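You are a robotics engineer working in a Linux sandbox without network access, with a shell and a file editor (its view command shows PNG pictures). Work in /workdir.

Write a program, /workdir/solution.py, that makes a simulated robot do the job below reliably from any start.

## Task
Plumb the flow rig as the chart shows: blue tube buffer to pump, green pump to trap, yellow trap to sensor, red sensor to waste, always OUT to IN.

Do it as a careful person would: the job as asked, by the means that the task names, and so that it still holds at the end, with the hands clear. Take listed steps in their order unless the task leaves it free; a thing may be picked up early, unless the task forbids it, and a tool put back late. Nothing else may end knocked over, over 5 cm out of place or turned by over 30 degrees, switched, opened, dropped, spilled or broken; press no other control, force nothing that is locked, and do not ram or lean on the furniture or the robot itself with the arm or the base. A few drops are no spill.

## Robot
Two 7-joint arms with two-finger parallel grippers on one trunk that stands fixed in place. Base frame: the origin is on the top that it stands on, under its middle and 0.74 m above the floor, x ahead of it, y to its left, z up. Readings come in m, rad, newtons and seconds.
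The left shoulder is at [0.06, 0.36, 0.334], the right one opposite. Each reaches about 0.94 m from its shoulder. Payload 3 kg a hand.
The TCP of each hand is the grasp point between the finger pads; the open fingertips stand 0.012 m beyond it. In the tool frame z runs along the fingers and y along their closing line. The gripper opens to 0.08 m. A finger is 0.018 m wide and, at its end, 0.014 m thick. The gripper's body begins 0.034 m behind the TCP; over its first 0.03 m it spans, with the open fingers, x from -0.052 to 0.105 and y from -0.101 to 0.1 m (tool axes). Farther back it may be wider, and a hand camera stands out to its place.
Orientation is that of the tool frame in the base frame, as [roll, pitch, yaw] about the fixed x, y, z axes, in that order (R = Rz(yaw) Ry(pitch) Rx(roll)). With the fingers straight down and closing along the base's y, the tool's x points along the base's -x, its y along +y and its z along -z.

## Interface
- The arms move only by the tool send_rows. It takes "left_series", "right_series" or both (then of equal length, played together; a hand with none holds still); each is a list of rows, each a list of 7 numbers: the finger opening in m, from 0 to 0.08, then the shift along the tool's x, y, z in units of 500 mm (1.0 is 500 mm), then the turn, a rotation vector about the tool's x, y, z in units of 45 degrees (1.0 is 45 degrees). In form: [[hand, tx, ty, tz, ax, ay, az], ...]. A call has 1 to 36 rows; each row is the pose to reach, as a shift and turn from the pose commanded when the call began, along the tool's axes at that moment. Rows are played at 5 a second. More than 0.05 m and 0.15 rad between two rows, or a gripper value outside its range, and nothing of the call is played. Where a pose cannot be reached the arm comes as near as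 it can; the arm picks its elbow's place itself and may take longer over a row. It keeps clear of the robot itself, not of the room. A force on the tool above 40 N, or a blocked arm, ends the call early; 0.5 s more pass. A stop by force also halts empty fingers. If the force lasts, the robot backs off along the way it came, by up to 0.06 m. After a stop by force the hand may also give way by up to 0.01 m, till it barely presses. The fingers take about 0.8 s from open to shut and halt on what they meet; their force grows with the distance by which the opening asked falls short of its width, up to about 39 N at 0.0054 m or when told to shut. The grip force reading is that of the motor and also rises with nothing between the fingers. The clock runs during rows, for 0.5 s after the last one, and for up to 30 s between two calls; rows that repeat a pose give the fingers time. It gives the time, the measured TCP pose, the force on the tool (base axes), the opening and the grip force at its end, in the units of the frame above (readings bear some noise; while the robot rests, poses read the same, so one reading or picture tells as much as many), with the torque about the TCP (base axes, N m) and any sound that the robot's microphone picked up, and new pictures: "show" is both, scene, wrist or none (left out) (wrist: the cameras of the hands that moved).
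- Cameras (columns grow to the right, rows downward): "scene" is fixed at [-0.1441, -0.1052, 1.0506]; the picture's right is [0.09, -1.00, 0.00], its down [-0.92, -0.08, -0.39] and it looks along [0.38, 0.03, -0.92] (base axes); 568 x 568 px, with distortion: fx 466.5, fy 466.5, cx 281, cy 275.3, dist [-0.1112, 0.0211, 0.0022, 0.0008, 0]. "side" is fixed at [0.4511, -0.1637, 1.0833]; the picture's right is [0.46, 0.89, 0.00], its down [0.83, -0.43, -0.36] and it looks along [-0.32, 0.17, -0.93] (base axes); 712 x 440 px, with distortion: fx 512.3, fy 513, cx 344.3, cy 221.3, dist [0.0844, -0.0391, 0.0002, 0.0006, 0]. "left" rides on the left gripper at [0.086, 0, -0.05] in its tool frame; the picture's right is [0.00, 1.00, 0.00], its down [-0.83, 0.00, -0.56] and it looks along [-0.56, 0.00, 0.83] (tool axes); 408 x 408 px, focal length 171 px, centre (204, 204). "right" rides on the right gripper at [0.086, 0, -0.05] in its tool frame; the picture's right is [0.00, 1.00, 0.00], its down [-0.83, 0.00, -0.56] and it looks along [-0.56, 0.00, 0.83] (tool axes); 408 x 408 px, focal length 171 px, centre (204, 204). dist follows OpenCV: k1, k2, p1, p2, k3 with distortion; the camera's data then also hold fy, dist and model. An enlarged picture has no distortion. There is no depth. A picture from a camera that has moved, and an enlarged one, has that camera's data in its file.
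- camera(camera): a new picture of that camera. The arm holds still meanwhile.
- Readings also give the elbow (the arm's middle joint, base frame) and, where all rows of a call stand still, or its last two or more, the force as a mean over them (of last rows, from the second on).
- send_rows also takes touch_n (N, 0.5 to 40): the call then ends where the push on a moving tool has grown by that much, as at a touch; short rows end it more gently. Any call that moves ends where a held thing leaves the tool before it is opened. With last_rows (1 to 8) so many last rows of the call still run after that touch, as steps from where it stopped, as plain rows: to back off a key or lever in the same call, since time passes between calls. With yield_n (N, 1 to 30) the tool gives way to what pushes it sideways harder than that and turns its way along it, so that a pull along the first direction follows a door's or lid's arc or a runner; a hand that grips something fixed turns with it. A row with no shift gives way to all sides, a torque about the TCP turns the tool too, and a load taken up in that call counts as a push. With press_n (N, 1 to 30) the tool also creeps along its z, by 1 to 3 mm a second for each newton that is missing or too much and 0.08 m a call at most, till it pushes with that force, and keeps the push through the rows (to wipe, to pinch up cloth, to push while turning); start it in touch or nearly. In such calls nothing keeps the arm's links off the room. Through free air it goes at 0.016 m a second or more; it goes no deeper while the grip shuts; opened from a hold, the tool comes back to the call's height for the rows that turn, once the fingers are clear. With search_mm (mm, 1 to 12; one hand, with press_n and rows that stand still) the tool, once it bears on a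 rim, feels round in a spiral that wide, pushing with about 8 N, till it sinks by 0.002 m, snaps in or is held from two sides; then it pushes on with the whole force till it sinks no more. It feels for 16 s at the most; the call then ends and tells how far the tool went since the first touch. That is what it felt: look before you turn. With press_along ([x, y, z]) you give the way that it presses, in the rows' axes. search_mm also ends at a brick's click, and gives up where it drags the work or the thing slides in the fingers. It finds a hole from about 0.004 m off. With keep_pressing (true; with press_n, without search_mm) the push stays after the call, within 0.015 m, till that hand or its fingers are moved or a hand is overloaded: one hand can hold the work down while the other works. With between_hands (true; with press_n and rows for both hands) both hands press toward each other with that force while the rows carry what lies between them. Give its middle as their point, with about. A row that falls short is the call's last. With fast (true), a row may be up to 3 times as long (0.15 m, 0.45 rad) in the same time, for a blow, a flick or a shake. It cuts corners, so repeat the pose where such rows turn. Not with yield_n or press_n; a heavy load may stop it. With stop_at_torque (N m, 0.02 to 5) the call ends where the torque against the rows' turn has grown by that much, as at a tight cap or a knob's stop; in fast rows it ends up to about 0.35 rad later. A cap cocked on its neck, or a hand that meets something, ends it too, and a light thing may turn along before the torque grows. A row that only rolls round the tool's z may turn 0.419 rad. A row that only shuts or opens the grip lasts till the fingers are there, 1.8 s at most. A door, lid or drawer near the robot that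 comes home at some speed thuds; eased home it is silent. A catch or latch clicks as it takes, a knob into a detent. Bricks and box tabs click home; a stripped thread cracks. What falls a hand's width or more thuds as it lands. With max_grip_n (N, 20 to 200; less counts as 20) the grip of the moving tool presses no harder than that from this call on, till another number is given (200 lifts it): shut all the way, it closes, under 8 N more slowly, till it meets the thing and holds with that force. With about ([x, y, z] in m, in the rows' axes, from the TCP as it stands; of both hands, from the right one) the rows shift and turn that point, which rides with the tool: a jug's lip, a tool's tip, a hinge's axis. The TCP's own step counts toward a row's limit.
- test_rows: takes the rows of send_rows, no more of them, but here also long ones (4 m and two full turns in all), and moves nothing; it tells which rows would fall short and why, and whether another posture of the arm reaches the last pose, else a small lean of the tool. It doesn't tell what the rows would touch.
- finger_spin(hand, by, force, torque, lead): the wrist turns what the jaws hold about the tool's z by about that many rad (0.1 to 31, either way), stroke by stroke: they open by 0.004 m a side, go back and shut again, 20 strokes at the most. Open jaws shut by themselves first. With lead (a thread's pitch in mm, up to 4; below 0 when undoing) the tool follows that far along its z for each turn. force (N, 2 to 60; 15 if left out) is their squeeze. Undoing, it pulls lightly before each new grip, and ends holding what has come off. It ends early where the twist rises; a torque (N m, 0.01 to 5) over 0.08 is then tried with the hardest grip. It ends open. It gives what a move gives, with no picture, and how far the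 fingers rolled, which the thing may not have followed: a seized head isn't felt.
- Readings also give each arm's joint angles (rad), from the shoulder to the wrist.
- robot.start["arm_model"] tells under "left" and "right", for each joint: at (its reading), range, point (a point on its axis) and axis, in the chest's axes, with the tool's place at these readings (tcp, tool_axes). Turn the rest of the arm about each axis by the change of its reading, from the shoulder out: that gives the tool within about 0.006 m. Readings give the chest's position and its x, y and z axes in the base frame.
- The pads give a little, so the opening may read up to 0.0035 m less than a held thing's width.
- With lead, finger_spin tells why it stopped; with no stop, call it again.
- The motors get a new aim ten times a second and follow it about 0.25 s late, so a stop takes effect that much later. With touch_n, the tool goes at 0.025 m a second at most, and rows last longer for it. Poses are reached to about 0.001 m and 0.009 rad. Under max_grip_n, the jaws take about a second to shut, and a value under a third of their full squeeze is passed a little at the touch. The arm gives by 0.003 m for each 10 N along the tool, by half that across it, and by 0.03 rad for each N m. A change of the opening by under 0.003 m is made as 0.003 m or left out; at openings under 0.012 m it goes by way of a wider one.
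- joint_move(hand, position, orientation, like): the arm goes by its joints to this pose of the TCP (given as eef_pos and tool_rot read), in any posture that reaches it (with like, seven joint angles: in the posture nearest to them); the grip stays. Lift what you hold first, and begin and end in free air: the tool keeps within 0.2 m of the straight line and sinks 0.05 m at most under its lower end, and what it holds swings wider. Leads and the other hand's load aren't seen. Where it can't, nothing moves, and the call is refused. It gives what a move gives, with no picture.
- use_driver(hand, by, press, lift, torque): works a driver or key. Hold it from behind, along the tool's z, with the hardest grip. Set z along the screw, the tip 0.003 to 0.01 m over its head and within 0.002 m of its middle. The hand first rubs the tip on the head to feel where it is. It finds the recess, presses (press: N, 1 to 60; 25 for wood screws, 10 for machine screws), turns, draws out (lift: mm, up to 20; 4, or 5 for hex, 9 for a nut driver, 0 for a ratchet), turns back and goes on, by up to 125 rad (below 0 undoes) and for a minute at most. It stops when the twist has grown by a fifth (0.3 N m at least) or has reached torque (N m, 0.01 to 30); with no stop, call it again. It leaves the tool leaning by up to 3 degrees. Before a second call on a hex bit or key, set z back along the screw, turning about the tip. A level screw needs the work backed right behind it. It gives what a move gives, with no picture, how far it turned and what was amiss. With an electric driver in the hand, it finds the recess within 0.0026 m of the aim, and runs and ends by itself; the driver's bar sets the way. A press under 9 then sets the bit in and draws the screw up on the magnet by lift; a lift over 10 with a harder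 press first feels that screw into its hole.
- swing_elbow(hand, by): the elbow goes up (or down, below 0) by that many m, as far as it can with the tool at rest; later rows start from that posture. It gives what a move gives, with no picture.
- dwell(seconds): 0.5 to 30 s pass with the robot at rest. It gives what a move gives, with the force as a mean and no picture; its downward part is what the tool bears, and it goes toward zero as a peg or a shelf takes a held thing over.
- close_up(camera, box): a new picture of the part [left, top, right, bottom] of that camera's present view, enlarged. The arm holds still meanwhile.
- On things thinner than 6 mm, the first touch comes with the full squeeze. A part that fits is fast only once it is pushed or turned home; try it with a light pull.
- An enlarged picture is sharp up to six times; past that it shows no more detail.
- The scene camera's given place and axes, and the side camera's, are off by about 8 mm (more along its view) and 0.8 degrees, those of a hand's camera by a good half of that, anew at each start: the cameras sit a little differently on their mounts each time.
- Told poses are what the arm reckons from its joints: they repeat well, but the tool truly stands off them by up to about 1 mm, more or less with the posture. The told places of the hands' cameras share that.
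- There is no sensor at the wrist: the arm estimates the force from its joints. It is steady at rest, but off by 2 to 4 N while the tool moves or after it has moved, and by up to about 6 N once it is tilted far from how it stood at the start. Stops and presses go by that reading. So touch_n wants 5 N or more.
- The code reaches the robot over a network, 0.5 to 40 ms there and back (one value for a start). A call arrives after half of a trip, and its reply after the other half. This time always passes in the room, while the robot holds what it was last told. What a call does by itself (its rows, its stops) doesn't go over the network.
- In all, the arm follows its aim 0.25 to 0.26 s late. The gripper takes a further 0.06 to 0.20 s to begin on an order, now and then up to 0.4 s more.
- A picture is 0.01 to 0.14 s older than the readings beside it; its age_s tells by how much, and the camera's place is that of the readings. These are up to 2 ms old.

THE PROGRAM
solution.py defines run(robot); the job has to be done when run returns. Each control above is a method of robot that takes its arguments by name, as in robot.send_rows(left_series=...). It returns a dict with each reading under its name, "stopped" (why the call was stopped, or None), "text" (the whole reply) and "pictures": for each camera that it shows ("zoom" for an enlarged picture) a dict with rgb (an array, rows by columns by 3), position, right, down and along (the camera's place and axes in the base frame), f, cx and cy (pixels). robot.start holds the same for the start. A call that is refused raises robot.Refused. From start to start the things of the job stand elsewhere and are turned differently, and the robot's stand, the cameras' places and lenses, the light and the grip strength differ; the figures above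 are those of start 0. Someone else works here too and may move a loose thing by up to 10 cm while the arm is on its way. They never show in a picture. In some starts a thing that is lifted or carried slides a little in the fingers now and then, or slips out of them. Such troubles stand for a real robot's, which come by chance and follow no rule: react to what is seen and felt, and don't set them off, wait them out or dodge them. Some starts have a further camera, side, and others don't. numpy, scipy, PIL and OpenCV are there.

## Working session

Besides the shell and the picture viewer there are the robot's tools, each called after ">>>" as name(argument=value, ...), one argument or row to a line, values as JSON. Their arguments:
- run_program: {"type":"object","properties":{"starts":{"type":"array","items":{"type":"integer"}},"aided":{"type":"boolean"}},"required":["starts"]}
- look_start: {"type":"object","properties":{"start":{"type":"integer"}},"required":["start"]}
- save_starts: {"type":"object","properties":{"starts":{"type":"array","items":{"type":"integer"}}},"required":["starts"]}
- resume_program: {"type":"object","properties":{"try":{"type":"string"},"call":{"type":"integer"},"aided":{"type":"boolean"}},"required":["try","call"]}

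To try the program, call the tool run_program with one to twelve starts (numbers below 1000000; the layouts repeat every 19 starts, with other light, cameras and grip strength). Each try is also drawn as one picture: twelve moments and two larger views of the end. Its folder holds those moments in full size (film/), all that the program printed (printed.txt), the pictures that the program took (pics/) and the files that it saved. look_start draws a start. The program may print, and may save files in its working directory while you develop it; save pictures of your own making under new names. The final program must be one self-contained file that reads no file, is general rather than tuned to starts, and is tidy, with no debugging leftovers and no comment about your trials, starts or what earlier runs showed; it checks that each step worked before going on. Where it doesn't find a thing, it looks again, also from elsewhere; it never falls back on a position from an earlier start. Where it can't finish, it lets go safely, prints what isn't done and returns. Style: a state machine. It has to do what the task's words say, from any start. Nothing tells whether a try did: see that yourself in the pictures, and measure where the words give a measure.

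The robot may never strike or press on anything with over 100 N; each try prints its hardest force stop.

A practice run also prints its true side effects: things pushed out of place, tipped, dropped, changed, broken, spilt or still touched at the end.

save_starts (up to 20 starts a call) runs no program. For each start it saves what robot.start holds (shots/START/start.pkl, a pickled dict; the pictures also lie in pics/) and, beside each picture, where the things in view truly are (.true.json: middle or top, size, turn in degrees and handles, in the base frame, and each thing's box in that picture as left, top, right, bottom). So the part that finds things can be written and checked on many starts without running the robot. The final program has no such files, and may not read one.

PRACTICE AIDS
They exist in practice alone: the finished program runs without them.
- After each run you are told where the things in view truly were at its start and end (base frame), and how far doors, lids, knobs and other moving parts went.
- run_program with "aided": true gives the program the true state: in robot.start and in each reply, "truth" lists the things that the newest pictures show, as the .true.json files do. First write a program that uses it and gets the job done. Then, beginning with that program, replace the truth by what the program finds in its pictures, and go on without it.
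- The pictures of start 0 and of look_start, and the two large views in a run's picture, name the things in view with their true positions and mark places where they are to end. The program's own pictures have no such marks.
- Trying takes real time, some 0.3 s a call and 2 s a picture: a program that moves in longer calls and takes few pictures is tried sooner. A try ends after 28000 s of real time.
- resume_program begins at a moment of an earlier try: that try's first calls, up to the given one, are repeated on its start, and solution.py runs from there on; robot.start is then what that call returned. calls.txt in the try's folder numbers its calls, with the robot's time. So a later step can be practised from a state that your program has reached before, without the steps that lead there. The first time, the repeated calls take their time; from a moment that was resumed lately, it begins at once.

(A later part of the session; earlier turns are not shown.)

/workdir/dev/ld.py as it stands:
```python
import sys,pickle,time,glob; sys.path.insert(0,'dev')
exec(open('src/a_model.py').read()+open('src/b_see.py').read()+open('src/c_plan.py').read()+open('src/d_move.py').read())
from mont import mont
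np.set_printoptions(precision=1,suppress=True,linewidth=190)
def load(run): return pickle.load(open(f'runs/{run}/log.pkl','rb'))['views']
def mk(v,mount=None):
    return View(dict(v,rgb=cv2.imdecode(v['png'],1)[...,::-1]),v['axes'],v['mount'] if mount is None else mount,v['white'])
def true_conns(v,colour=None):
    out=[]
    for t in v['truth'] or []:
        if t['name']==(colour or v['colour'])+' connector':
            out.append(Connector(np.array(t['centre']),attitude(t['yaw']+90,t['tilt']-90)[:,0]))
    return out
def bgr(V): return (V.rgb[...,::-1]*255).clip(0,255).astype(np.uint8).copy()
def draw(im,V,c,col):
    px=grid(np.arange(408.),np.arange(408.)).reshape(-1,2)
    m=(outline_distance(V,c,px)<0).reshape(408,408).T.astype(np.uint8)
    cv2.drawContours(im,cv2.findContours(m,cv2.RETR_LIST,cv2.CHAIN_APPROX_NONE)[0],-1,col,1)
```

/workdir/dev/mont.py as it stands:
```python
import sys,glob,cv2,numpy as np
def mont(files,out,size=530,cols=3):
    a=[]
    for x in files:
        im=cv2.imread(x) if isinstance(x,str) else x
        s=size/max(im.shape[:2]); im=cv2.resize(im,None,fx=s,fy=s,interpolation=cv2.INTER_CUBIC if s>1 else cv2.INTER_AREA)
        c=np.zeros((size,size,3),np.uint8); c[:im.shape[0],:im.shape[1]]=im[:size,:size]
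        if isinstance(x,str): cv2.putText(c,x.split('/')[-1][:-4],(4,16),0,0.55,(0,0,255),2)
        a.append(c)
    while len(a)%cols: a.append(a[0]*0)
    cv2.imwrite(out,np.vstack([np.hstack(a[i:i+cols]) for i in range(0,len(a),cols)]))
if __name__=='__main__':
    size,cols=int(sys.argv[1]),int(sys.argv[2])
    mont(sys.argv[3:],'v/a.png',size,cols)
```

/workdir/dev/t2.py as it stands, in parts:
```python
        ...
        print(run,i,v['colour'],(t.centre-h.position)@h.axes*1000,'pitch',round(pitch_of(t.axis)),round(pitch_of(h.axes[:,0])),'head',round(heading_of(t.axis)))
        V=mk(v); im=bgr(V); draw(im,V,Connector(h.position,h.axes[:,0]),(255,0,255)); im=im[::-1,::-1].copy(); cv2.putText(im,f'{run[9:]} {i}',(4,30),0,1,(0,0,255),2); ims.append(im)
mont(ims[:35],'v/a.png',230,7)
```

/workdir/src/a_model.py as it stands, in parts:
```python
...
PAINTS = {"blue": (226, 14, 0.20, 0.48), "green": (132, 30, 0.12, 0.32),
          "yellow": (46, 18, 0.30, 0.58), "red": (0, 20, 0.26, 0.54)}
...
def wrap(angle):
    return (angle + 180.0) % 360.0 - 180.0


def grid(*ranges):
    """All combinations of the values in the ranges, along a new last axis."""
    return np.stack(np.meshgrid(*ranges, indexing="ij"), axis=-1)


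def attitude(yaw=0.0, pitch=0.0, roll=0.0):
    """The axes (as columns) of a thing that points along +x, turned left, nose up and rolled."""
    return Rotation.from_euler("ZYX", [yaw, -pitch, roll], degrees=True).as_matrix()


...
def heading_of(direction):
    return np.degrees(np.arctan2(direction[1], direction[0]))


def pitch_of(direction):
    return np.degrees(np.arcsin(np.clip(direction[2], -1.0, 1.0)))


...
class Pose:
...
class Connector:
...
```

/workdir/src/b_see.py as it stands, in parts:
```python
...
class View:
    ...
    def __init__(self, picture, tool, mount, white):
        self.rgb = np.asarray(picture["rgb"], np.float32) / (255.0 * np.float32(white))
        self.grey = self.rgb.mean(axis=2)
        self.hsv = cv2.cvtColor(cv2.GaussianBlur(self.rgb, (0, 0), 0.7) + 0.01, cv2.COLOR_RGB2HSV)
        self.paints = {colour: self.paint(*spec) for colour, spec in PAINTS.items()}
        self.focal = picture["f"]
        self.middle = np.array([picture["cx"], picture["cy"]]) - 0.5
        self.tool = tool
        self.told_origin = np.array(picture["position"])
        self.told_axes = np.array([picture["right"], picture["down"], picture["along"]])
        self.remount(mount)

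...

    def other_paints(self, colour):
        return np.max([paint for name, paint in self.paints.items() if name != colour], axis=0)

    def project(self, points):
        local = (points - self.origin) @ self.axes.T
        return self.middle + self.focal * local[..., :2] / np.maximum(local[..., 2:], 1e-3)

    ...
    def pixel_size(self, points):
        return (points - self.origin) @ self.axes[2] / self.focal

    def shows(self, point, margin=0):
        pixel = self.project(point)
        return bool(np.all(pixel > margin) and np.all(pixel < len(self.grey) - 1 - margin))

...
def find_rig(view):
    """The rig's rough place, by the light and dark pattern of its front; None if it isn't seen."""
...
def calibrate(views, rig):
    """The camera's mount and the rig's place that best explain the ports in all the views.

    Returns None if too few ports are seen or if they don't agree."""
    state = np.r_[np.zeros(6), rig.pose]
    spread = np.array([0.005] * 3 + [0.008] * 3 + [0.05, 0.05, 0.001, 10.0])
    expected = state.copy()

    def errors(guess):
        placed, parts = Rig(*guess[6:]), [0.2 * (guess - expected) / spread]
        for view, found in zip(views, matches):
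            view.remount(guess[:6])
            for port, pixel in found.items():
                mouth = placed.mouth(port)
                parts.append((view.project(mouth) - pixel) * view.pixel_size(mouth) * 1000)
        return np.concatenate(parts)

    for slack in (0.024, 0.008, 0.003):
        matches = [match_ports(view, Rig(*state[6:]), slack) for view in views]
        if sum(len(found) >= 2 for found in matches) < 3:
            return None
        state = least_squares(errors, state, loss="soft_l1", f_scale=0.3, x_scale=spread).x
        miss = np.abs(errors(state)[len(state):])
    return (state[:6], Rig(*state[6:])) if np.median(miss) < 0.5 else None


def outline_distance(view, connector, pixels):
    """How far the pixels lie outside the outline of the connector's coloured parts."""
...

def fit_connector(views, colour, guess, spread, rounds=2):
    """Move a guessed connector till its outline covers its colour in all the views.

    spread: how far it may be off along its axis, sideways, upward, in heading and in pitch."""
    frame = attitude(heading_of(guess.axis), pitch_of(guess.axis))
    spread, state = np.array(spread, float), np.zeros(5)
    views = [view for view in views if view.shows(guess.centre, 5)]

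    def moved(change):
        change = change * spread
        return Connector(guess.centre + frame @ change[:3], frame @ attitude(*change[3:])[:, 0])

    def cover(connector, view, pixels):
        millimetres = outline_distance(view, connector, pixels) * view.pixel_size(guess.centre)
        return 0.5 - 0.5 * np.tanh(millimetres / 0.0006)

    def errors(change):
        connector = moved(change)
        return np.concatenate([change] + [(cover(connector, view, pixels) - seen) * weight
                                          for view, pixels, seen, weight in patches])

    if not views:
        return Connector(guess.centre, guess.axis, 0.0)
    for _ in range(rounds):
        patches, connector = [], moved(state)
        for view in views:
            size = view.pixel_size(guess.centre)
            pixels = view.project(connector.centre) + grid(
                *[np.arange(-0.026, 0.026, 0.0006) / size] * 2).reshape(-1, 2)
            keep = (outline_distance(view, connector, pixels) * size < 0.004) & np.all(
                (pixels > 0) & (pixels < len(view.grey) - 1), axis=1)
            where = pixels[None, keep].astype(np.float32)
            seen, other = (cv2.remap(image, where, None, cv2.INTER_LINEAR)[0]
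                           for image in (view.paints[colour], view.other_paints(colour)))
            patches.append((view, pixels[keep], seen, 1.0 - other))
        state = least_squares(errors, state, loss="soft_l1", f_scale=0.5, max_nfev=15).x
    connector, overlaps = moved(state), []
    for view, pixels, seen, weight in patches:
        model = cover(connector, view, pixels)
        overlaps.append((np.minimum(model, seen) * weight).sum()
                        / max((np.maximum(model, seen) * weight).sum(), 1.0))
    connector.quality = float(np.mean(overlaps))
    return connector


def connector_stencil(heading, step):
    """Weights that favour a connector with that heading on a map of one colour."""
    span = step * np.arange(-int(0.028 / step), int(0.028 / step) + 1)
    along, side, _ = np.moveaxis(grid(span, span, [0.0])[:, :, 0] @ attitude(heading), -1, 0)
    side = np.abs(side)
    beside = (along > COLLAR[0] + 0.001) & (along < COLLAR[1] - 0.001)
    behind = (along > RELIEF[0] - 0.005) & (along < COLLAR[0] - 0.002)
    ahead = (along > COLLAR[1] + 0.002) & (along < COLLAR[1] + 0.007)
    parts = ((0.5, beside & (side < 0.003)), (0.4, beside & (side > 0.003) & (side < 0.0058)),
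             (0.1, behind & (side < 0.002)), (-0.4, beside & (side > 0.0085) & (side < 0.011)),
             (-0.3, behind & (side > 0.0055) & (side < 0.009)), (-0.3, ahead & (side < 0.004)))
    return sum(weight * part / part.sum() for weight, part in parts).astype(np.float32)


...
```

View /workdir/v/a.png

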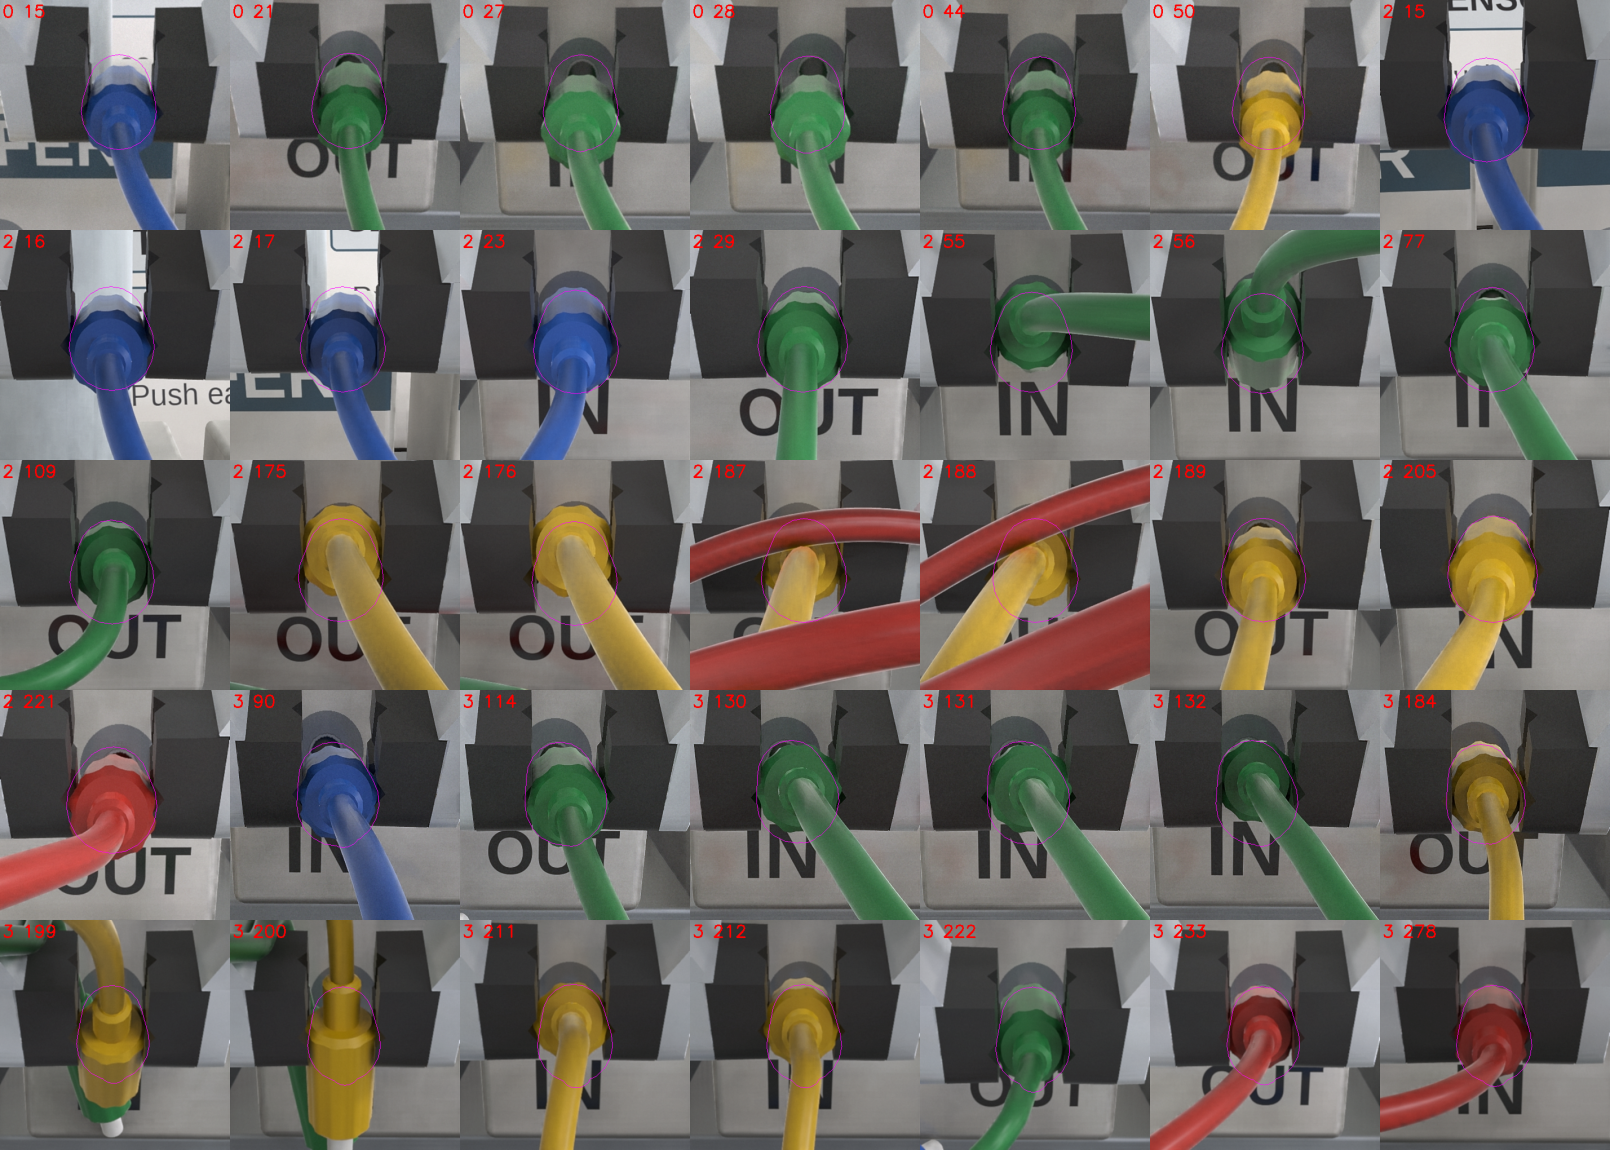

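```bash
cd /workdir; cp -r src src_013; python3 - <<'E'
import re
s=open('src/b_see.py').read()
s=s.replace('''        self.paints = {colour: self.paint(*spec) for colour, spec in PAINTS.items()}
''','''        self.paints = {colour: self.paint(*spec) for colour, spec in PAINTS.items()}
        self.hidden = np.zeros_like(self.grey)
''')
s=s.replace('''    def other_paints(self, colour):
        return np.max([paint for name, paint in self.paints.items() if name != colour], axis=0)
''','''    def hide(self, corners):
        """Disregard what lies behind or within the convex body with these corners."""
        pixels = np.clip(self.project(corners), -1e4, 1e4).astype(np.int32)
        cv2.fillConvexPoly(self.hidden, cv2.convexHull(pixels), 1.0)
        for paint in self.paints.values():
            paint[self.hidden > 0] = 0.0

    def covered(self, colour):
        """Where something else may hide a thing of this colour."""
        others = [paint for name, paint in self.paints.items() if name != colour]
        return np.max(others + [self.hidden], axis=0)
''')
s=s.replace('other_paints','covered')
s=s.replace("[0.05, 0.05, 0.001, 10.0]","[0.05, 0.05, 0.0001, 10.0]")
a=s.index('def fit_connector'); b=s.index('def connector_stencil')
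s=s[:a]+'''def fit_connector(views, colour, guess, spread, rounds=2):
    """Move a guessed connector till its outline covers its colour in all the views.

    spread: how far it may be off along its axis, sideways, upward, in heading and in pitch."""
    frame = attitude(heading_of(guess.axis), pitch_of(guess.axis))
    spread, state = np.array([*spread, SWELL]), np.zeros(6)  # the last one swells the outline
    views = [view for view in views if view.shows(guess.centre, 5)]

    def moved(change):
        change = change * spread
        return Connector(guess.centre + frame @ change[:3], frame @ attitude(*change[3:5])[:, 0])

    def cover(change, view, pixels):
        outside = outline_distance(view, moved(change), pixels) * view.pixel_size(guess.centre)
        return 0.5 - 0.5 * np.tanh((outside - SHRINK - change[5] * spread[5]) / 0.0006)

    def errors(change):
        return np.concatenate([change] + [WEIGHT * (cover(change, view, pixels) - seen) * weight
                                          for view, pixels, seen, weight in patches])

    if not views:
        return Connector(guess.centre, guess.axis, 0.0)
    for _ in range(rounds):
        patches, connector = [], moved(state)
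        for view in views:
            size = view.pixel_size(guess.centre)
            pixels = view.project(connector.centre) + grid(
                *[np.arange(-0.026, 0.026, 0.0007) / size] * 2).reshape(-1, 2)
            keep = (outline_distance(view, connector, pixels) * size < 0.004) & np.all(
                (pixels > 0) & (pixels < len(view.grey) - 1), axis=1)
            where = pixels[None, keep].astype(np.float32)
            seen, other = (cv2.remap(image, where, None, cv2.INTER_LINEAR)[0]
                           for image in (view.paints[colour], view.covered(colour)))
            patches.append((view, pixels[keep], seen, 1.0 - other))
        state = least_squares(errors, state, max_nfev=12, ftol=1e-3, xtol=1e-3).x
    connector, overlaps = moved(state), []
    for view, pixels, seen, weight in patches:
        model = cover(state, view, pixels)
        overlaps.append((np.minimum(model, seen) * weight).sum()
                        / max((np.maximum(model, seen) * weight).sum(), 1.0))
    connector.quality = float(np.mean(overlaps))
    connector.swell = state[5] * spread[5] + SHRINK
    return connector


SWELL, SHRINK, WEIGHT = 0.0002, -0.0002, 0.3
'''+s[b:]
open('src/b_see.py','w').write(s)
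E
cat > dev/t3.py <<'E'
exec(open('dev/ld.py').read())
import collections
np.set_printoptions(precision=2)
RUNS=('013_start0','013_start2','013_start3','013_start6')
try: CAL=pickle.load(open('/tmp/cal.pkl','rb'))
except Exception:
    CAL={}
    for run in RUNS:
        L=load(run)
        for cam in('left','right'):
            vs=[v for v in L if v['state']=='find_the_rig' and v['cam']==cam]
            V=[mk(v,np.zeros(6)) for v in vs]
            m,rig=calibrate(V[1:5],find_rig(V[0])); CAL[run,cam]=(m,rig.pose)
            old=[v for v in L if v['state']=='survey' and v['cam']==cam]
            print(run,cam,m*1000,rig.pose*1000,'old',old and old[0]['mount']*1000)
    pickle.dump(CAL,open('/tmp/cal.pkl','wb'))
def mk2(run,v): return mk(v,CAL[run,v['cam']][0])
def fixdir(t,c):
    if t.axis@c.axis<0: t=Connector(t.centre,-t.axis)
    return t
if __name__=='__main__' and len(sys.argv)>1:
    SWELL,SHRINK,WEIGHT=[float(x) for x in sys.argv[1:4]]
    E=[];H=[]; t0=time.time()
    for run in RUNS:
        L=load(run); i=0; cnt=0
        while i<len(L)-3 and cnt<14:
            if all(v['state']=='survey' for v in L[i:i+3]):
                V=[mk2(run,v) for v in L[i:i+3]]; cnt+=1
                for t in true_conns(L[i+2]):
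                    if t.centre[2]>0.03 or not all(v.shows(t.centre,30) for v in V): continue
                    fits=[fit_connector(V,L[i]['colour'],Connector(t.centre+[0.001,-0.001,0.001],s*attitude(heading_of(t.axis)+4)[:,0]),(0.005,0.005,0.005,15,15)) for s in (1,-1)]
                    c=max(fits,key=lambda c:c.quality); t=fixdir(t,c)
                    tz=max(t.centre[2],0.0065) if t.centre[2]>0.0075 else 0.0065
                    E.append([*(c.centre[:2]-t.centre[:2])*1000,(c.centre[2]-tz)*1000,wrap(heading_of(c.axis)-heading_of(t.axis)),pitch_of(c.axis)-pitch_of(t.axis),c.quality,c.swell*1000,pitch_of(t.axis)])
                    if L[i+3]['state']=='hover' and c.quality>0.7:
                        W=mk2(run,L[i+3])
                        if W.shows(c.centre,130):
                            d=fit_connector([W],L[i]['colour'],c,(0.004,0.004,0.0003,8,1))
                            H.append([*(d.centre-c.centre)@attitude(heading_of(c.axis))*1000,d.quality,d.swell*1000])
                i+=3
            else: i+=1
    E=np.array(E);H=np.array(H); G=E[E[:,5]>0.65]
    print(len(E),len(G),'t',time.time()-t0); print('med',np.median(G,0)); print('mad',np.median(abs(G-np.median(G,0)),0)*1.48); print('p95',np.percentile(abs(G),95,axis=0))
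    print('hover',len(H),np.median(H,0),np.percentile(abs(H),90,axis=0))
    if len(sys.argv)>4: print(G[abs(G[:,7])>2]); print(G[abs(G[:,4])>4])
E
python3 dev/t3.py 0.0002 -0.0002 0.3 v
```

```text
013_start0 left [ 1.17  0.69  1.83 -5.59  4.84 -0.34] [279.61   0.74  -0.08 118.28] old [ 1.52  0.99  2.88 -5.12  3.64  0.8 ]
013_start0 right [  5.17   0.09 -11.97   0.46   6.14  -5.1 ] [ 280.3    -0.64   -0.4  -190.82] old [ 6.03 -0.9  -9.7  -0.79  3.76 -9.04]
013_start2 left [-3.45 -1.65  4.56 -2.35  6.97 -0.3 ] [279.8   -0.42  -0.12  41.98] old [-3.07 -1.24  5.64 -1.96  6.01  1.41]
013_start2 right [-3.61  0.5  -2.36  2.12 -4.26  5.48] [ 279.79    0.11   -0.1  -190.55] old [-2.69 -0.21 -0.51  0.28 -8.2   3.16]
013_start3 left [  2.64   1.26 -10.02   4.42  -3.61  -3.92] [279.63  50.93  -0.   160.54] old [  2.64   1.26 -10.01   4.42  -3.62  -3.91]
013_start3 right [-1.79  5.66 -4.9   3.58  6.54  7.93] [280.47  50.45  -0.16 -56.74] old [-1.24  5.11 -3.31  2.81  4.97  5.83]
013_start6 left [-2.59  1.16  6.8  -5.53 -6.15  4.89] [279.43   0.42   0.01   7.45] old []
013_start6 right [ 0.03  2.13 -9.03 -1.36  9.47 12.42] [ 280.16    0.65   -0.08 -135.78] old [ 0.84  1.57 -7.44 -2.93  6.08 10.5 ]
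57 57 t 32.25871658325195
med [ 0.56 -0.19 -0.23 -0.13 -0.02  0.91 -0.07  0.  ]
mad [0.73 0.72 0.57 0.64 1.48 0.02 0.06 1.48]
p95 [ 1.73  1.2   1.72  9.72 12.48  0.93  0.16 14.4 ]
hover 38 [-0.    0.16  0.    0.86 -0.21] [1.26 1.34 0.11 0.89 0.25]
[[  0.44  -0.75  -2.25  -0.75   0.66   0.89  -0.07  -5.  ]
 [  0.54  -1.52  -0.12  -1.87   0.55   0.92  -0.19  -7.  ]
 [  1.1   -0.4   -0.34   0.15   1.19   0.9   -0.1   -3.  ]
 [ -0.49   0.42  -1.24 -11.41 -16.17   0.77   0.04  14.  ]
 [  0.76  -0.89  -0.85  -4.55  10.37   0.9   -0.03  -6.  ]
 [  0.38   0.89  -1.35  -9.29   1.99   0.93  -0.11 -13.  ]
 [  0.36   0.63  -1.19  -9.07   2.78   0.94  -0.1  -13.  ]
 [  0.65  -0.59  -0.38  -3.72   1.05   0.89  -0.16 -17.  ]
 [  0.57  -0.55   0.03  -3.52   1.55   0.89  -0.17 -17.  ]
 [  0.3   -0.5   -0.59  -5.36   0.98   0.84  -0.1  -16.  ]
 [  0.81  -0.26  -0.86  -1.73  -0.93   0.91  -0.06  -6.  ]
 [  1.    -0.09  -0.12  -0.63  -1.21   0.93  -0.04  -5.  ]
 [  0.6   -0.33  -0.15 -13.05   0.03   0.91  -0.08 -11.  ]
 [  0.27  -0.81  -0.04 -12.46  -0.48   0.92  -0.07 -11.  ]
 [  0.71   0.33  -0.23  -1.54  17.94   0.91  -0.13  -9.  ]
 [  1.05   0.4    0.62   0.1    6.96   0.93  -0.11  -4.  ]
 [ -0.48   1.09   1.15   0.72  10.79   0.79   0.08  -5.  ]
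 [ -0.14   0.03   0.16  -0.73  -8.31   0.82   0.04   4.  ]
 [  1.29   0.57  -0.11   0.4   14.95   0.92  -0.12  -8.  ]
 [ -0.15  -0.25   1.8    0.37 -11.7    0.76   0.15   5.  ]
 [ -0.21  -0.27   1.7    0.69 -11.87   0.77   0.16   5.  ]
 [  1.49   0.3    0.26  -0.06  -2.25   0.9   -0.05   2.  ]
 [  0.74  -0.16   0.58   0.03   6.14   0.93  -0.05  -4.  ]
 [  1.62   0.32  -0.37  -0.02  -3.81   0.88  -0.03   2.  ]
 [  0.88  -0.19   0.31   0.07   6.66   0.92  -0.05  -4.  ]]
[[ -0.49   0.42  -1.24 -11.41 -16.17   0.77   0.04  14.  ]
 [  0.76  -0.89  -0.85  -4.55  10.37   0.9   -0.03  -6.  ]
 [  0.71   0.33  -0.23  -1.54  17.94   0.91  -0.13  -9.  ]
 [  1.05   0.4    0.62   0.1    6.96   0.93  -0.11  -4.  ]
 [ -0.48   1.09   1.15   0.72  10.79   0.79   0.08  -5.  ]
 [ -0.14   0.03   0.16  -0.73  -8.31   0.82   0.04   4.  ]
 [  1.29   0.57  -0.11   0.4   14.95   0.92  -0.12  -8.  ]
 [ -0.15  -0.25   1.8    0.37 -11.7    0.76   0.15   5.  ]
 [ -0.21  -0.27   1.7    0.69 -11.87   0.77   0.16   5.  ]
 [  0.74  -0.16   0.58   0.03   6.14   0.93  -0.05  -4.  ]
 [  0.88  -0.19   0.31   0.07   6.66   0.92  -0.05  -4.  ]]
```

```bash
cd /workdir; cat > dev/t4.py <<'E'
exec(open('dev/t3.py').read().split("if __name__")[0])
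np.set_printoptions(precision=1)
ims=[];E=[]
k=float(sys.argv[1])
for run in RUNS:
    for i,v in enumerate(load(run)):
        if v['state']!='carry': continue
        P=Pose(v['pos'],v['axes']); h=P@Pose(*v['held']); T=true_conns(v)
        if not T: continue
        t=min(T,key=lambda t:np.linalg.norm(t.centre-h.position))
        V=mk2(run,v); col=v['colour']; hue,tol,a,b=PAINTS[col]
        V.paints[col]=V.paint(hue,tol,a*k,a*k+0.12)
        g=Connector(h.position,h.axes[:,0])
        fits=[fit_connector([V],col,Connector(g.centre,h.axes@attitude(0,p)[:,0]),(0.003,0.0005,0.002,2,5)) for p in (0,-15)]
        c=max(fits,key=lambda c:c.quality-0.001*abs(pitch_of(c.axis)))
        print(run[9:],i,col[:3],'true',(t.centre-h.position)@h.axes*1000,round(pitch_of(t.axis)),'fit',(c.centre-h.position)@h.axes*1000,round(pitch_of(c.axis)),round(heading_of(c.axis)),[round(f.quality,2) for f in fits],[round(pitch_of(f.axis)) for f in fits])
        im=bgr(V); im=(im*0.6+100*V.paints[col][...,None]).astype(np.uint8); draw(im,V,c,(255,0,255)); im=im[::-1,::-1].copy(); cv2.putText(im,f'{run[9:]} {i}',(4,30),0,1,(0,0,255),2); ims.append(im)
mont(ims[:42],'v/a.png',200,7)
E
python3 dev/t4.py 0.5
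```

```text
0 15 blu true [-1.2  0.3  0.3] 0 fit [-0.2  0.1  0. ] 2 0 [0.75, 0.75] [2, -20]
0 21 gre true [1.1 0.3 0.5] 2 fit [-0.   0.1  0.2] 4 0 [0.77, 0.75] [4, -21]
0 27 gre true [-7.9  0.8  0.6] -2 fit [-1.4  0.2 -1.3] 3 0 [0.74, 0.71] [3, -12]
0 28 gre true [-7.2  0.5  0.5] -3 fit [-1.3 -0.  -1.2] 2 1 [0.74, 0.71] [2, -12]
0 44 gre true [-1.1  0.7  0.1] 0 fit [-0.4  0.  -0.3] 3 0 [0.75, 0.73] [3, -21]
0 50 yel true [ 0.1  0.6 -0.3] 0 fit [-0.3  0.  -0.5] 3 -1 [0.78, 0.78] [3, -21]
2 15 blu true [-0.2 -0.3  0.9] 0 fit [-1.2  0.2 -1.7] -18 -6 [0.73, 0.76] [2, -18]
2 16 blu true [0.5 0.3 0.4] 0 fit [-1.1  0.3 -1.5] -18 -3 [0.73, 0.75] [3, -18]
2 17 blu true [ 5.7 -0.5 -0.4] 0 fit [-0.5  0.1 -1.1] -18 -1 [0.73, 0.76] [2, -18]
2 23 blu true [ 1.3 -0.2  1.4] 4 fit [-0.1  0.4  1.7] 5 -1 [0.76, 0.77] [5, -21]
2 29 gre true [ 2.3 -0.2  0.3] 0 fit [-0.1 -0.1  0.4] -1 0 [0.77, 0.78] [-1, -16]
2 55 gre true [-0.4 -0.4  2.2] -13 fit [0.5 0.  4.1] -3 0 [0.73, 0.73] [-3, -14]
2 56 gre true [-2.  -0.1  2.1] -24 fit [0.7 0.1 5.1] 1 -1 [0.7, 0.7] [1, -16]
2 77 gre true [0.1 0.1 1.7] -5 fit [-0.9  0.1 -0.8] -17 -1 [0.73, 0.77] [0, -17]
2 109 gre true [ 6.  -0.7  1.2] -4 fit [0.1 0.1 0.1] -16 0 [0.72, 0.79] [2, -16]
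2 175 yel true [-0.9 -0.1  4.1] -9 fit [-0.9 -0.1  1.6] -18 -1 [0.68, 0.71] [4, -18]
2 176 yel true [-0.6  0.3  3.5] -8 fit [-1.1  0.1  1.9] -19 -2 [0.66, 0.72] [5, -19]
2 187 yel true [ 1.5 -0.2  1.9] -9 fit [-0.1  0.2  0.9] 0 -1 [0.74, 0.73] [0, -15]
2 188 yel true [1.2 0.1 1.7] -9 fit [-0.   0.2  0.4] -13 -1 [0.65, 0.67] [-1, -13]
2 189 yel true [ 2.3  0.3 -0.1] -2 fit [-1.   0.2 -1.1] -18 -1 [0.72, 0.77] [2, -18]
2 205 yel true [ 0.1 -0.1  0.8] 2 fit [-1.1 -0.  -1.7] -18 0 [0.75, 0.77] [4, -18]
2 221 red true [-0.1  0.2  0. ] 0 fit [-0.9 -0.1 -0.2] 1 0 [0.75, 0.75] [1, -16]
3 90 blu true [-0.4 -0.1  0.4] -3 fit [-0.8  0.  -0.5] -16 0 [0.68, 0.72] [2, -16]
3 114 gre true [-1.3 -1.2  0.1] 0 fit [-1.4 -0.  -1.3] -13 0 [0.74, 0.76] [2, -13]
3 130 gre true [-3.  -0.9  0.8] -7 fit [-1.1  0.   0.4] -14 0 [0.72, 0.75] [0, -14]
3 131 gre true [-2.6 -1.3  1.4] -6 fit [-1.   0.   0.5] -14 0 [0.72, 0.74] [0, -14]
3 132 gre true [ 5.7 -0.6  1.2] -6 fit [-0.2  0.   1.3] -14 0 [0.71, 0.73] [-3, -14]
3 184 yel true [ 1.9 -1.3  0.7] -1 fit [-0.6 -0.2  1.5] 4 1 [0.73, 0.72] [4, -16]
3 199 yel true [-2.3 -0.8 -5.2] -39 fit [-1.7  0.1 -0.9] 5 0 [0.76, 0.65] [5, -22]
3 200 yel true [-6.7 -0.4 -7.1] -66 fit [-2.9  0.2 -1.5] 9 0 [0.73, 0.62] [9, -22]
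3 211 yel true [ 0.2 -0.2  1.8] -9 fit [-0.8  0.2  0.5] -15 -1 [0.68, 0.75] [2, -15]
3 212 yel true [ 0.1 -1.   2. ] -4 fit [-1.5  0.2  0.6] -15 0 [0.72, 0.74] [4, -15]
3 222 gre true [-0.1 -0.8  0.1] 2 fit [-0.4  0.2  0.4] 3 -1 [0.77, 0.68] [3, -14]
3 233 red true [ 2.9 -0.3  0.2] -4 fit [0.3 0.1 0.6] -2 0 [0.75, 0.76] [-2, -17]
3 278 red true [ 0.1 -0.5  0.4] 0 fit [-0.3  0.2  0.2] 0 -1 [0.78, 0.77] [0, -20]
3 313 yel true [ 0.  -0.2  1.1] -5 fit [-1.3  0.1 -0. ] -14 0 [0.7, 0.74] [3, -14]
3 314 yel true [-0.3 -0.6  1.9] -5 fit [-1.2  0.2  0.1] -15 -1 [0.71, 0.75] [3, -15]
3 315 yel true [-0.8 -0.4  1.6] -7 fit [-1.1  0.1  0. ] -15 0 [0.7, 0.76] [3, -15]
3 316 yel true [-0.3 -1.1  2.1] -4 fit [-1.6  0.1  0.3] -14 0 [0.71, 0.74] [3, -14]
3 317 yel true [-1.1 -0.5  1.2] -7 fit [-1.   0.1 -0.9] -18 0 [0.7, 0.75] [3, -18]
3 318 yel true [-1.8 -0.4  2. ] -5 fit [-1.1  0.2 -0.8] -19 -1 [0.72, 0.75] [4, -19]
6 20 blu true [-0.2 -0.4 -0.1] 0 fit [-0.3  0.3 -0.3] 3 1 [0.74, 0.71] [3, -13]
```

View /workdir/v/a.png

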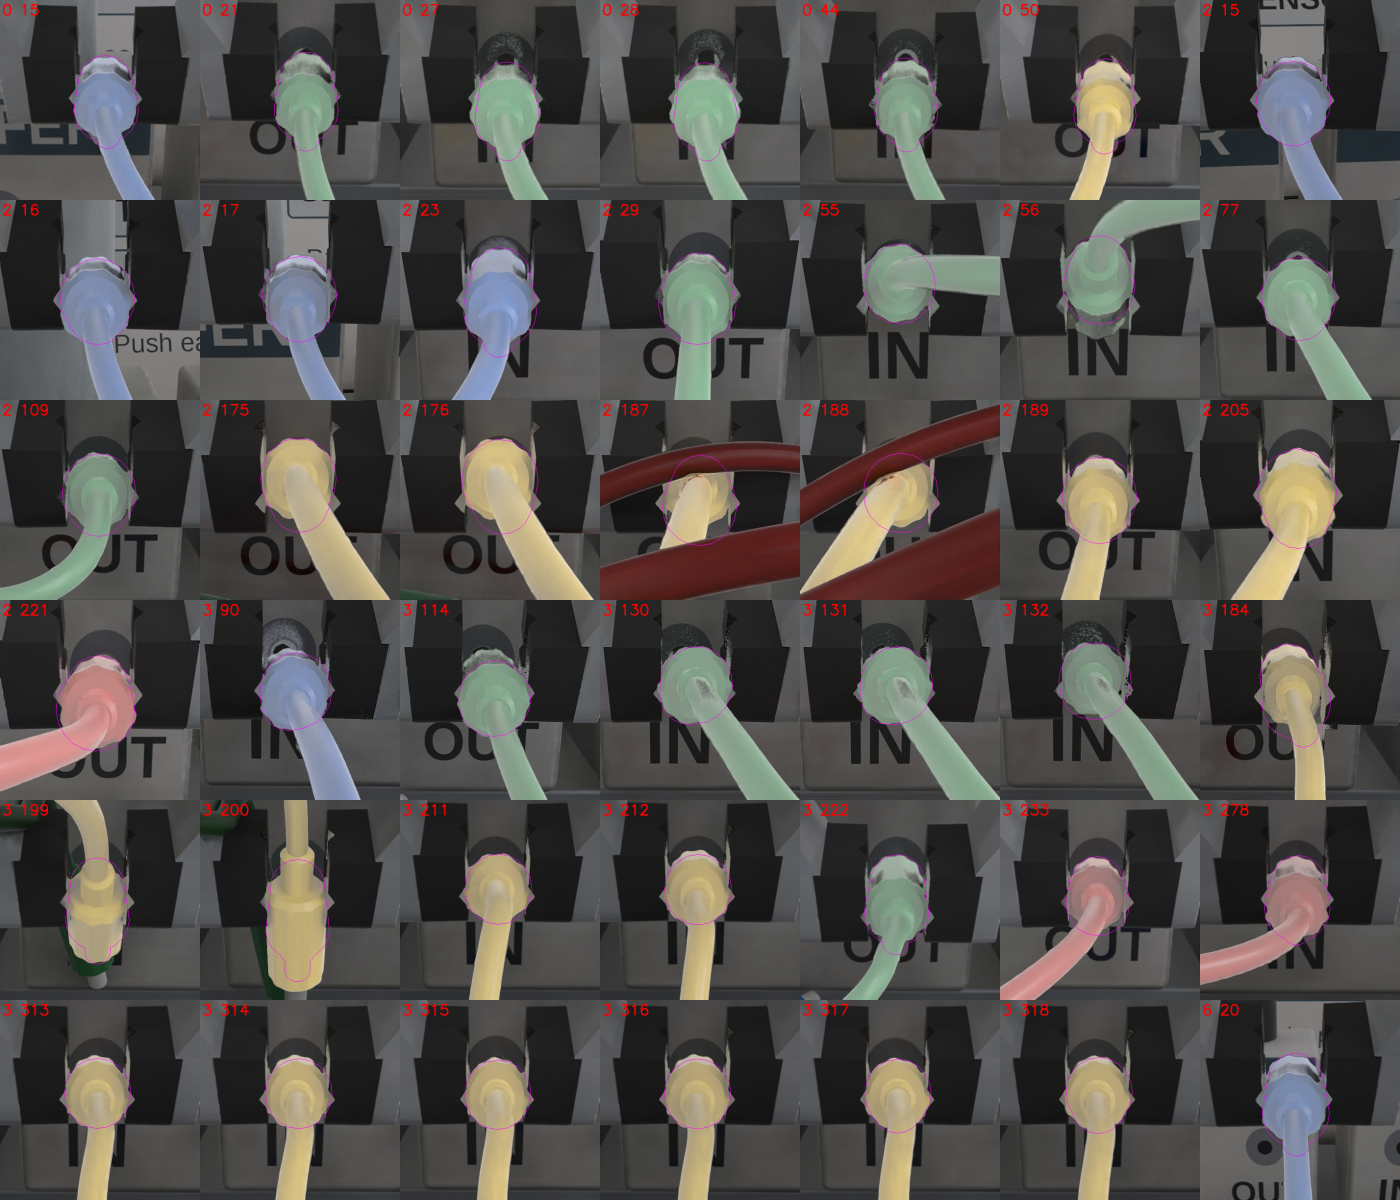

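```bash
cd /workdir; grep -n "view 31[2-9]" runs/013_start3/dev.txt; python3 - <<'E'
import re
for s in (0,2,3,6):
    L=open(f'/workdir/runs/013_start{s}/dev.txt').read().split('\n')
    for i,l in enumerate(L):
        if 'press_n' in l:
            prev=[x for x in L[i-4:i] if ' send ' in x][-1]
            p0=re.search(r'p \[([^\]]*)\] \[([^\]]*)\]',prev); p1=re.search(r'p \[([^\]]*)\] \[([^\]]*)\]',l)
            t0=float(prev.split()[1]);t1=float(l.split()[1])
            txt=l[l.index(' ey ')+10:]
            txt=re.sub(r'(stops so far|hardest press)[^|]*','',txt)
            print(s,l.split()[0],L[i-1][6:26],' '.join(p0[1].split()),'|',' '.join(p1[1].split()),'|',' '.join(p1[2].split()),round(t1-t0,1),txt[:150])
E
```

```text
2201:    #1491 view 312
2209:    #1497 view 313
2216:    #1503 view 314
2233:    #1518 view 315
2240:    #1524 view 316
2257:    #1539 view 317
2264:    #1545 view 318
0 #45 blue tube in BUFFER  0.2474 0.2225 0.0532 | 0.2626 0.2234 0.056 | 0.1 24.6 -0.5 5.8 he right tool went since the first touch: [0.0097, 0.0001, 0.0026] | heard: snap | stopped in row 3 (right hand): it sank and bears again, or is held 
0 #165 green tube in PUMP O 0.2477 -0.0269 0.0541 | 0.2623 -0.0267 0.0561 | 0.3 23.5 -0.3 4.4 2 the right tool went since the first touch: [0.0085, 0.0001, 0.0017] | heard: snap | | | stopped in row 3 (right hand): it sank and bears again, or i
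0 #198 green tube in TRAP I 0.2484 0.1372 0.0537 | 0.2671 0.1371 0.0567 | -0.2 25.1 0.1 5.4 9 the right tool went since the first touch: [0.0072, -0.0001, 0.0031] | | | stopped in row 3 (right hand): the force on the tool passed its limit at 
0 #204 green tube in TRAP I 0.248 0.1368 0.0535 | 0.2672 0.137 0.0566 | 0. 23.8 0.2 7.3 1 the right tool went since the first touch: [0.0073, 0.0, 0.0031] | | | stopped in row 3 (right hand): it sank and bears again, or is held from two s
0 #276 green tube in TRAP I 0.2448 0.137 0.0535 | 0.2598 0.1369 0.0552 | 0.7 23.6 -0.8 4.3 9 the right tool went since the first touch: [0.0099, -0.0003, 0.002] | heard: snap | | | stopped in row 3 (right hand): it sank and bears again, or i
0 #299 yellow tube in TRAP  0.2447 0.0848 0.0544 | 0.2612 0.0851 0.0572 | 0.1 22.4 -0.7 6.1 1 the right tool went since the first touch: [0.0122, -0.0002, 0.0027] | heard: snap | | | stopped in row 3 (right hand): it sank and bears again, or 
2 #45 blue tube in BUFFER  0.2334 0.1778 0.0996 | 0.2942 0.1783 0.1 | -5. 26.6 0.3 7.2 1 the right tool went since the first touch: [0.0003, 0.0002, -0.0001] | | stopped in row 3 (right hand): the force on the tool passed its limit at 40
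2 #51 blue tube in BUFFER  0.2566 0.2021 0.1381 | 0.2842 0.1975 0.1382 | -1.6 24.4 -1.6 4.4 1 the right tool went since the first touch: [0.0065, -0.0049, 0.0001] | | stopped in row 3 (right hand): it sank and bears again, or is held from two
2 #66 blue tube in BUFFER  0.2485 0.2243 0.0556 | 0.2621 0.2244 0.0575 | 0.5 18.9 -1. 4.8 2 the right tool went since the first touch: [0.0127, 0.0, 0.002] | heard: snap | | stopped in row 3 (right hand): it sank and bears again, or is held
2 #89 blue tube in PUMP IN 0.2479 0.0256 0.0545 | 0.2616 0.0264 0.0546 | -0.9 23.1 -0. 9.1 9 the right tool went since the first touch: [0.0081, 0.0007, 0.0007] | heard: snap | | stopped in row 3 (right hand): it sank and bears again, or is 
2 #125 green tube in PUMP O 0.247 -0.0266 0.0546 | 0.2598 -0.0257 0.0555 | -2. 23.1 1.6 8.9 the left tool went since the first touch: [0.0082, 0.0005, 0.0006] | heard: snap | | stopped in row 3 (left hand): it sank and bears again, or is held
2 #222 green tube in TRAP I 0.2441 0.1384 0.0545 | 0.2544 0.1381 0.0652 | 0.3 20.8 -0.2 8.1 9 the right tool went since the first touch: [0.0054, 0.0001, 0.0105] | | stopped in row 3 (right hand): it sank and bears again, or is held from two 
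2 #228 green tube in TRAP I 0.2449 0.1383 0.0549 | 0.2551 0.1372 0.0637 | -1. 25.8 2.2 17.6 1 the right tool went since the first touch: [0.003, -0.0011, 0.0089] | 
2 #312 green tube in TRAP I 0.2484 0.1384 0.0561 | 0.262 0.1379 0.0565 | 0.6 24.6 -0.6 3.5 1 the right tool went since the first touch: [0.0076, -0.0004, 0.0002] | heard: snap | | stopped in row 3 (right hand): it sank and bears again, or is
2 #426 green tube in PUMP O 0.2469 -0.0261 0.0557 | 0.257 -0.0258 0.0553 | 0.1 24.1 -0.5 3.8 the right tool went since the first touch: [0.0094, 0.0002, -0.0002] | heard: snap | | stopped in row 3 (right hand): it sank and bears again, or is h
2 #1767 yellow tube in TRAP  0.2478 0.0862 0.0542 | 0.2576 0.0867 0.0558 | -0.8 24. -0.5 8.8  the right tool went since the first touch: [0.002, 0.0004, 0.001] | | stopped in row 3 (right hand): it sank and bears again, or is held from two sid
2 #1773 yellow tube in TRAP  0.2484 0.086 0.054 | 0.2573 0.0861 0.0556 | 0.3 25.9 -0.3 7.5 2 the right tool went since the first touch: [0.0016, -0.0002, 0.0006] | | stopped in row 3 (right hand): it sank and bears again, or is held from two
2 #1828 yellow tube in TRAP  0.2483 0.0866 0.0536 | 0.2556 0.0864 0.0582 | 0.3 22.6 -0.5 9.5 1 the right tool went since the first touch: [0.0045, 0.0, 0.0048] | | stopped in row 3 (right hand): it sank and bears again, or is held from two sid
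2 #1834 yellow tube in TRAP  0.2483 0.086 0.0541 | 0.2561 0.0862 0.0568 | -0.3 24.2 0.7 8.4  the right tool went since the first touch: [0.0048, -0.0003, 0.0026] | | stopped in row 3 (right hand): it sank and bears again, or is held from two 
2 #1849 yellow tube in TRAP  0.2477 0.0859 0.054 | 0.2622 0.0862 0.0555 | 0.3 22.2 -0.7 4.5 1 the right tool went since the first touch: [0.0103, -0.0001, 0.0004] | heard: snap | | stopped in row 3 (right hand): it sank and bears again, or is
2 #1923 yellow tube in SENSO 0.2475 -0.0867 0.0551 | 0.2621 -0.0858 0.0556 | -1.9 23.6 0.3 8.5  the left tool went since the first touch: [0.0077, 0.0003, 0.0008] | heard: snap | | stopped in row 3 (left hand): it sank and bears again, or is hel
2 #1984 red tube in SENSOR O 0.2473 -0.1389 0.0553 | 0.2622 -0.1379 0.0565 | -0.6 24.3 0.9 3.5  the left tool went since the first touch: [0.0084, 0.0002, 0.0007] | heard: snap | | stopped in row 3 (left hand): it sank and bears again, or is hel
3 #644 blue tube in PUMP IN 0.2479 0.0767 0.0549 | 0.2628 0.0764 0.0559 | 1.2 24.7 -1.2 4.0 9 the right tool went since the first touch: [0.0083, 0.0001, -0.0002] | heard: snap | | stopped in row 3 (right hand): it sank and bears again, or is
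3 #763 green tube in PUMP O 0.2473 0.0237 0.0545 | 0.2632 0.0249 0.0561 | 0.2 23.6 -0.5 4.2 1 the right tool went since the first touch: [0.0083, -0.0001, 0.0013] | heard: snap | | stopped in row 3 (right hand): it sank and bears again, or is
3 #826 green tube in TRAP I 0.2475 0.1883 0.054 | 0.2599 0.1898 0.0579 | -1.5 23.9 -0.5 8.4  the right tool went since the first touch: [0.0048, 0.0007, 0.004] | | stopped in row 3 (right hand): it sank and bears again, or is held from two si
3 #832 green tube in TRAP I 0.2478 0.188 0.0544 | 0.2603 0.1888 0.0577 | -0.1 23.7 0.1 8.6 1 the right tool went since the first touch: [0.0052, -0.0001, 0.0033] | | stopped in row 3 (right hand): it sank and bears again, or is held from two
3 #847 green tube in TRAP I 0.247 0.1885 0.055 | 0.259 0.1886 0.055 | 1. 24.1 -0.3 5.3 2 the right tool went since the first touch: [0.0121, 0.0, -0.0001] | heard: snap | | stopped in row 3 (right hand): it sank and bears again, or is he
3 #1032 yellow tube in TRAP  0.244 0.136 0.0548 | 0.2593 0.1369 0.0558 | 1.1 22.3 -1. 5.0 1 the right tool went since the first touch: [0.0114, 0.0003, 0.0008] | heard: snap | | stopped in row 3 (right hand): it sank and bears again, or is 
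3 #1081 yellow tube in SENSO 0.2425 -0.0358 0.0563 | 0.2642 -0.0357 0.0576 | 1.6 24.9 1.3 3.6  the left tool went since the first touch: [0.0212, 0.0, 0.0007] | | stopped in row 3 (left hand): it sank and bears again, or is held from two sides;
3 #1087 yellow tube in SENSO 0.2439 -0.0354 0.0557 | 0.2645 -0.0378 0.0579 | 3.4 22.1 -0.1 6.6  the left tool went since the first touch: [0.0084, -0.0016, 0.0016] | | stopped in row 3 (left hand): it sank and bears again, or is held from two si
3 #1133 yellow tube in SENSO 0.2484 -0.035 0.0564 | 0.2571 -0.0355 0.0584 | 0.7 23. -1.2 8.8  the left tool went since the first touch: [0.0026, 0.0, 0.0012] | | stopped in row 3 (left hand): it sank and bears again, or is held from two sides;
3 #1139 yellow tube in SENSO 0.248 -0.0351 0.0564 | 0.2617 -0.0357 0.0559 | 0.3 24.4 0.3 7.8  the left tool went since the first touch: [0.0071, -0.0004, 0.0001] | heard: snap | | stopped in row 3 (left hand): it sank and bears again, or is he
3 #1170 green tube in PUMP O 0.2448 0.0246 0.0538 | 0.2596 0.0242 0.0535 | -0.2 22.1 0.5 4.2  the left tool went since the first touch: [0.008, 0.0, 0.0001] | heard: snap | | stopped in row 3 (left hand): it sank and bears again, or is held fr
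3 #1221 red tube in SENSOR O 0.2442 -0.0874 0.0566 | 0.2607 -0.0879 0.0557 | -0.6 21.8 0.5 5.2  the left tool went since the first touch: [0.0121, 0.0002, -0.0011] | heard: snap | | stopped in row 3 (left hand): it sank and bears again, or is he
3 #1371 red tube in WASTE IN 0.2488 -0.1732 0.0554 | 0.2628 -0.1739 0.0557 | -0.5 24.3 0.6 4.3 he left tool went since the first touch: [0.0078, 0.0001, -0.0003] | heard: snap | | stopped in row 3 (left hand): it sank and bears again, or is held
3 #1499 yellow tube in SENSO 0.2469 -0.0352 0.0556 | 0.2572 -0.0351 0.0577 | -1.5 23. 0.5 12.6  the left tool went since the first touch: [0.0037, 0.0005, 0.0013] | | stopped in row 3 (left hand): it sank and bears again, or is held from two sid
3 #1505 yellow tube in SENSO 0.2469 -0.0349 0.0563 | 0.2575 -0.0361 0.0576 | 0.3 23.1 0.5 8.4  the left tool went since the first touch: [0.0036, -0.0006, 0.001] | | stopped in row 3 (left hand): it sank and bears again, or is held from two sid
3 #1520 yellow tube in SENSO 0.2466 -0.035 0.0566 | 0.2579 -0.0362 0.0579 | 0.7 22.5 0.1 9.3 he left tool went since the first touch: [0.0035, -0.0004, 0.0009] | | stopped in row 3 (left hand): it sank and bears again, or is held from two side
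3 #1526 yellow tube in SENSO 0.2468 -0.0364 0.0561 | 0.2598 -0.0357 0.0564 | -0.6 24. 0.8 6.2  the left tool went since the first touch: [0.0052, 0.0001, 0.0001] | | stopped in row 3 (left hand): it sank and bears again, or is held from two sid
3 #1541 yellow tube in SENSO 0.2467 -0.0353 0.0559 | 0.2583 -0.0357 0.0574 | 0.1 23.7 -0.3 8.3 the left tool went since the first touch: [0.0032, -0.0001, 0.0006] | | stopped in row 3 (left hand): it sank and bears again, or is held from two sid
3 #1547 yellow tube in SENSO 0.2472 -0.0348 0.0562 | 0.2589 -0.0358 0.0574 | 0.4 23.4 -0.1 8.5 the left tool went since the first touch: [0.0036, -0.0003, 0.0009] | | stopped in row 3 (left hand): it sank and bears again, or is held from two sid
6 #66 blue tube in BUFFER  0.2482 0.2244 0.0549 | 0.2622 0.2241 0.0558 | 0.5 23.8 -0.6 4.0  the right tool went since the first touch: [0.0083, 0.0, 0.0005] | heard: snap | | stopped in row 3 (right hand): it sank and bears again, or is held
```

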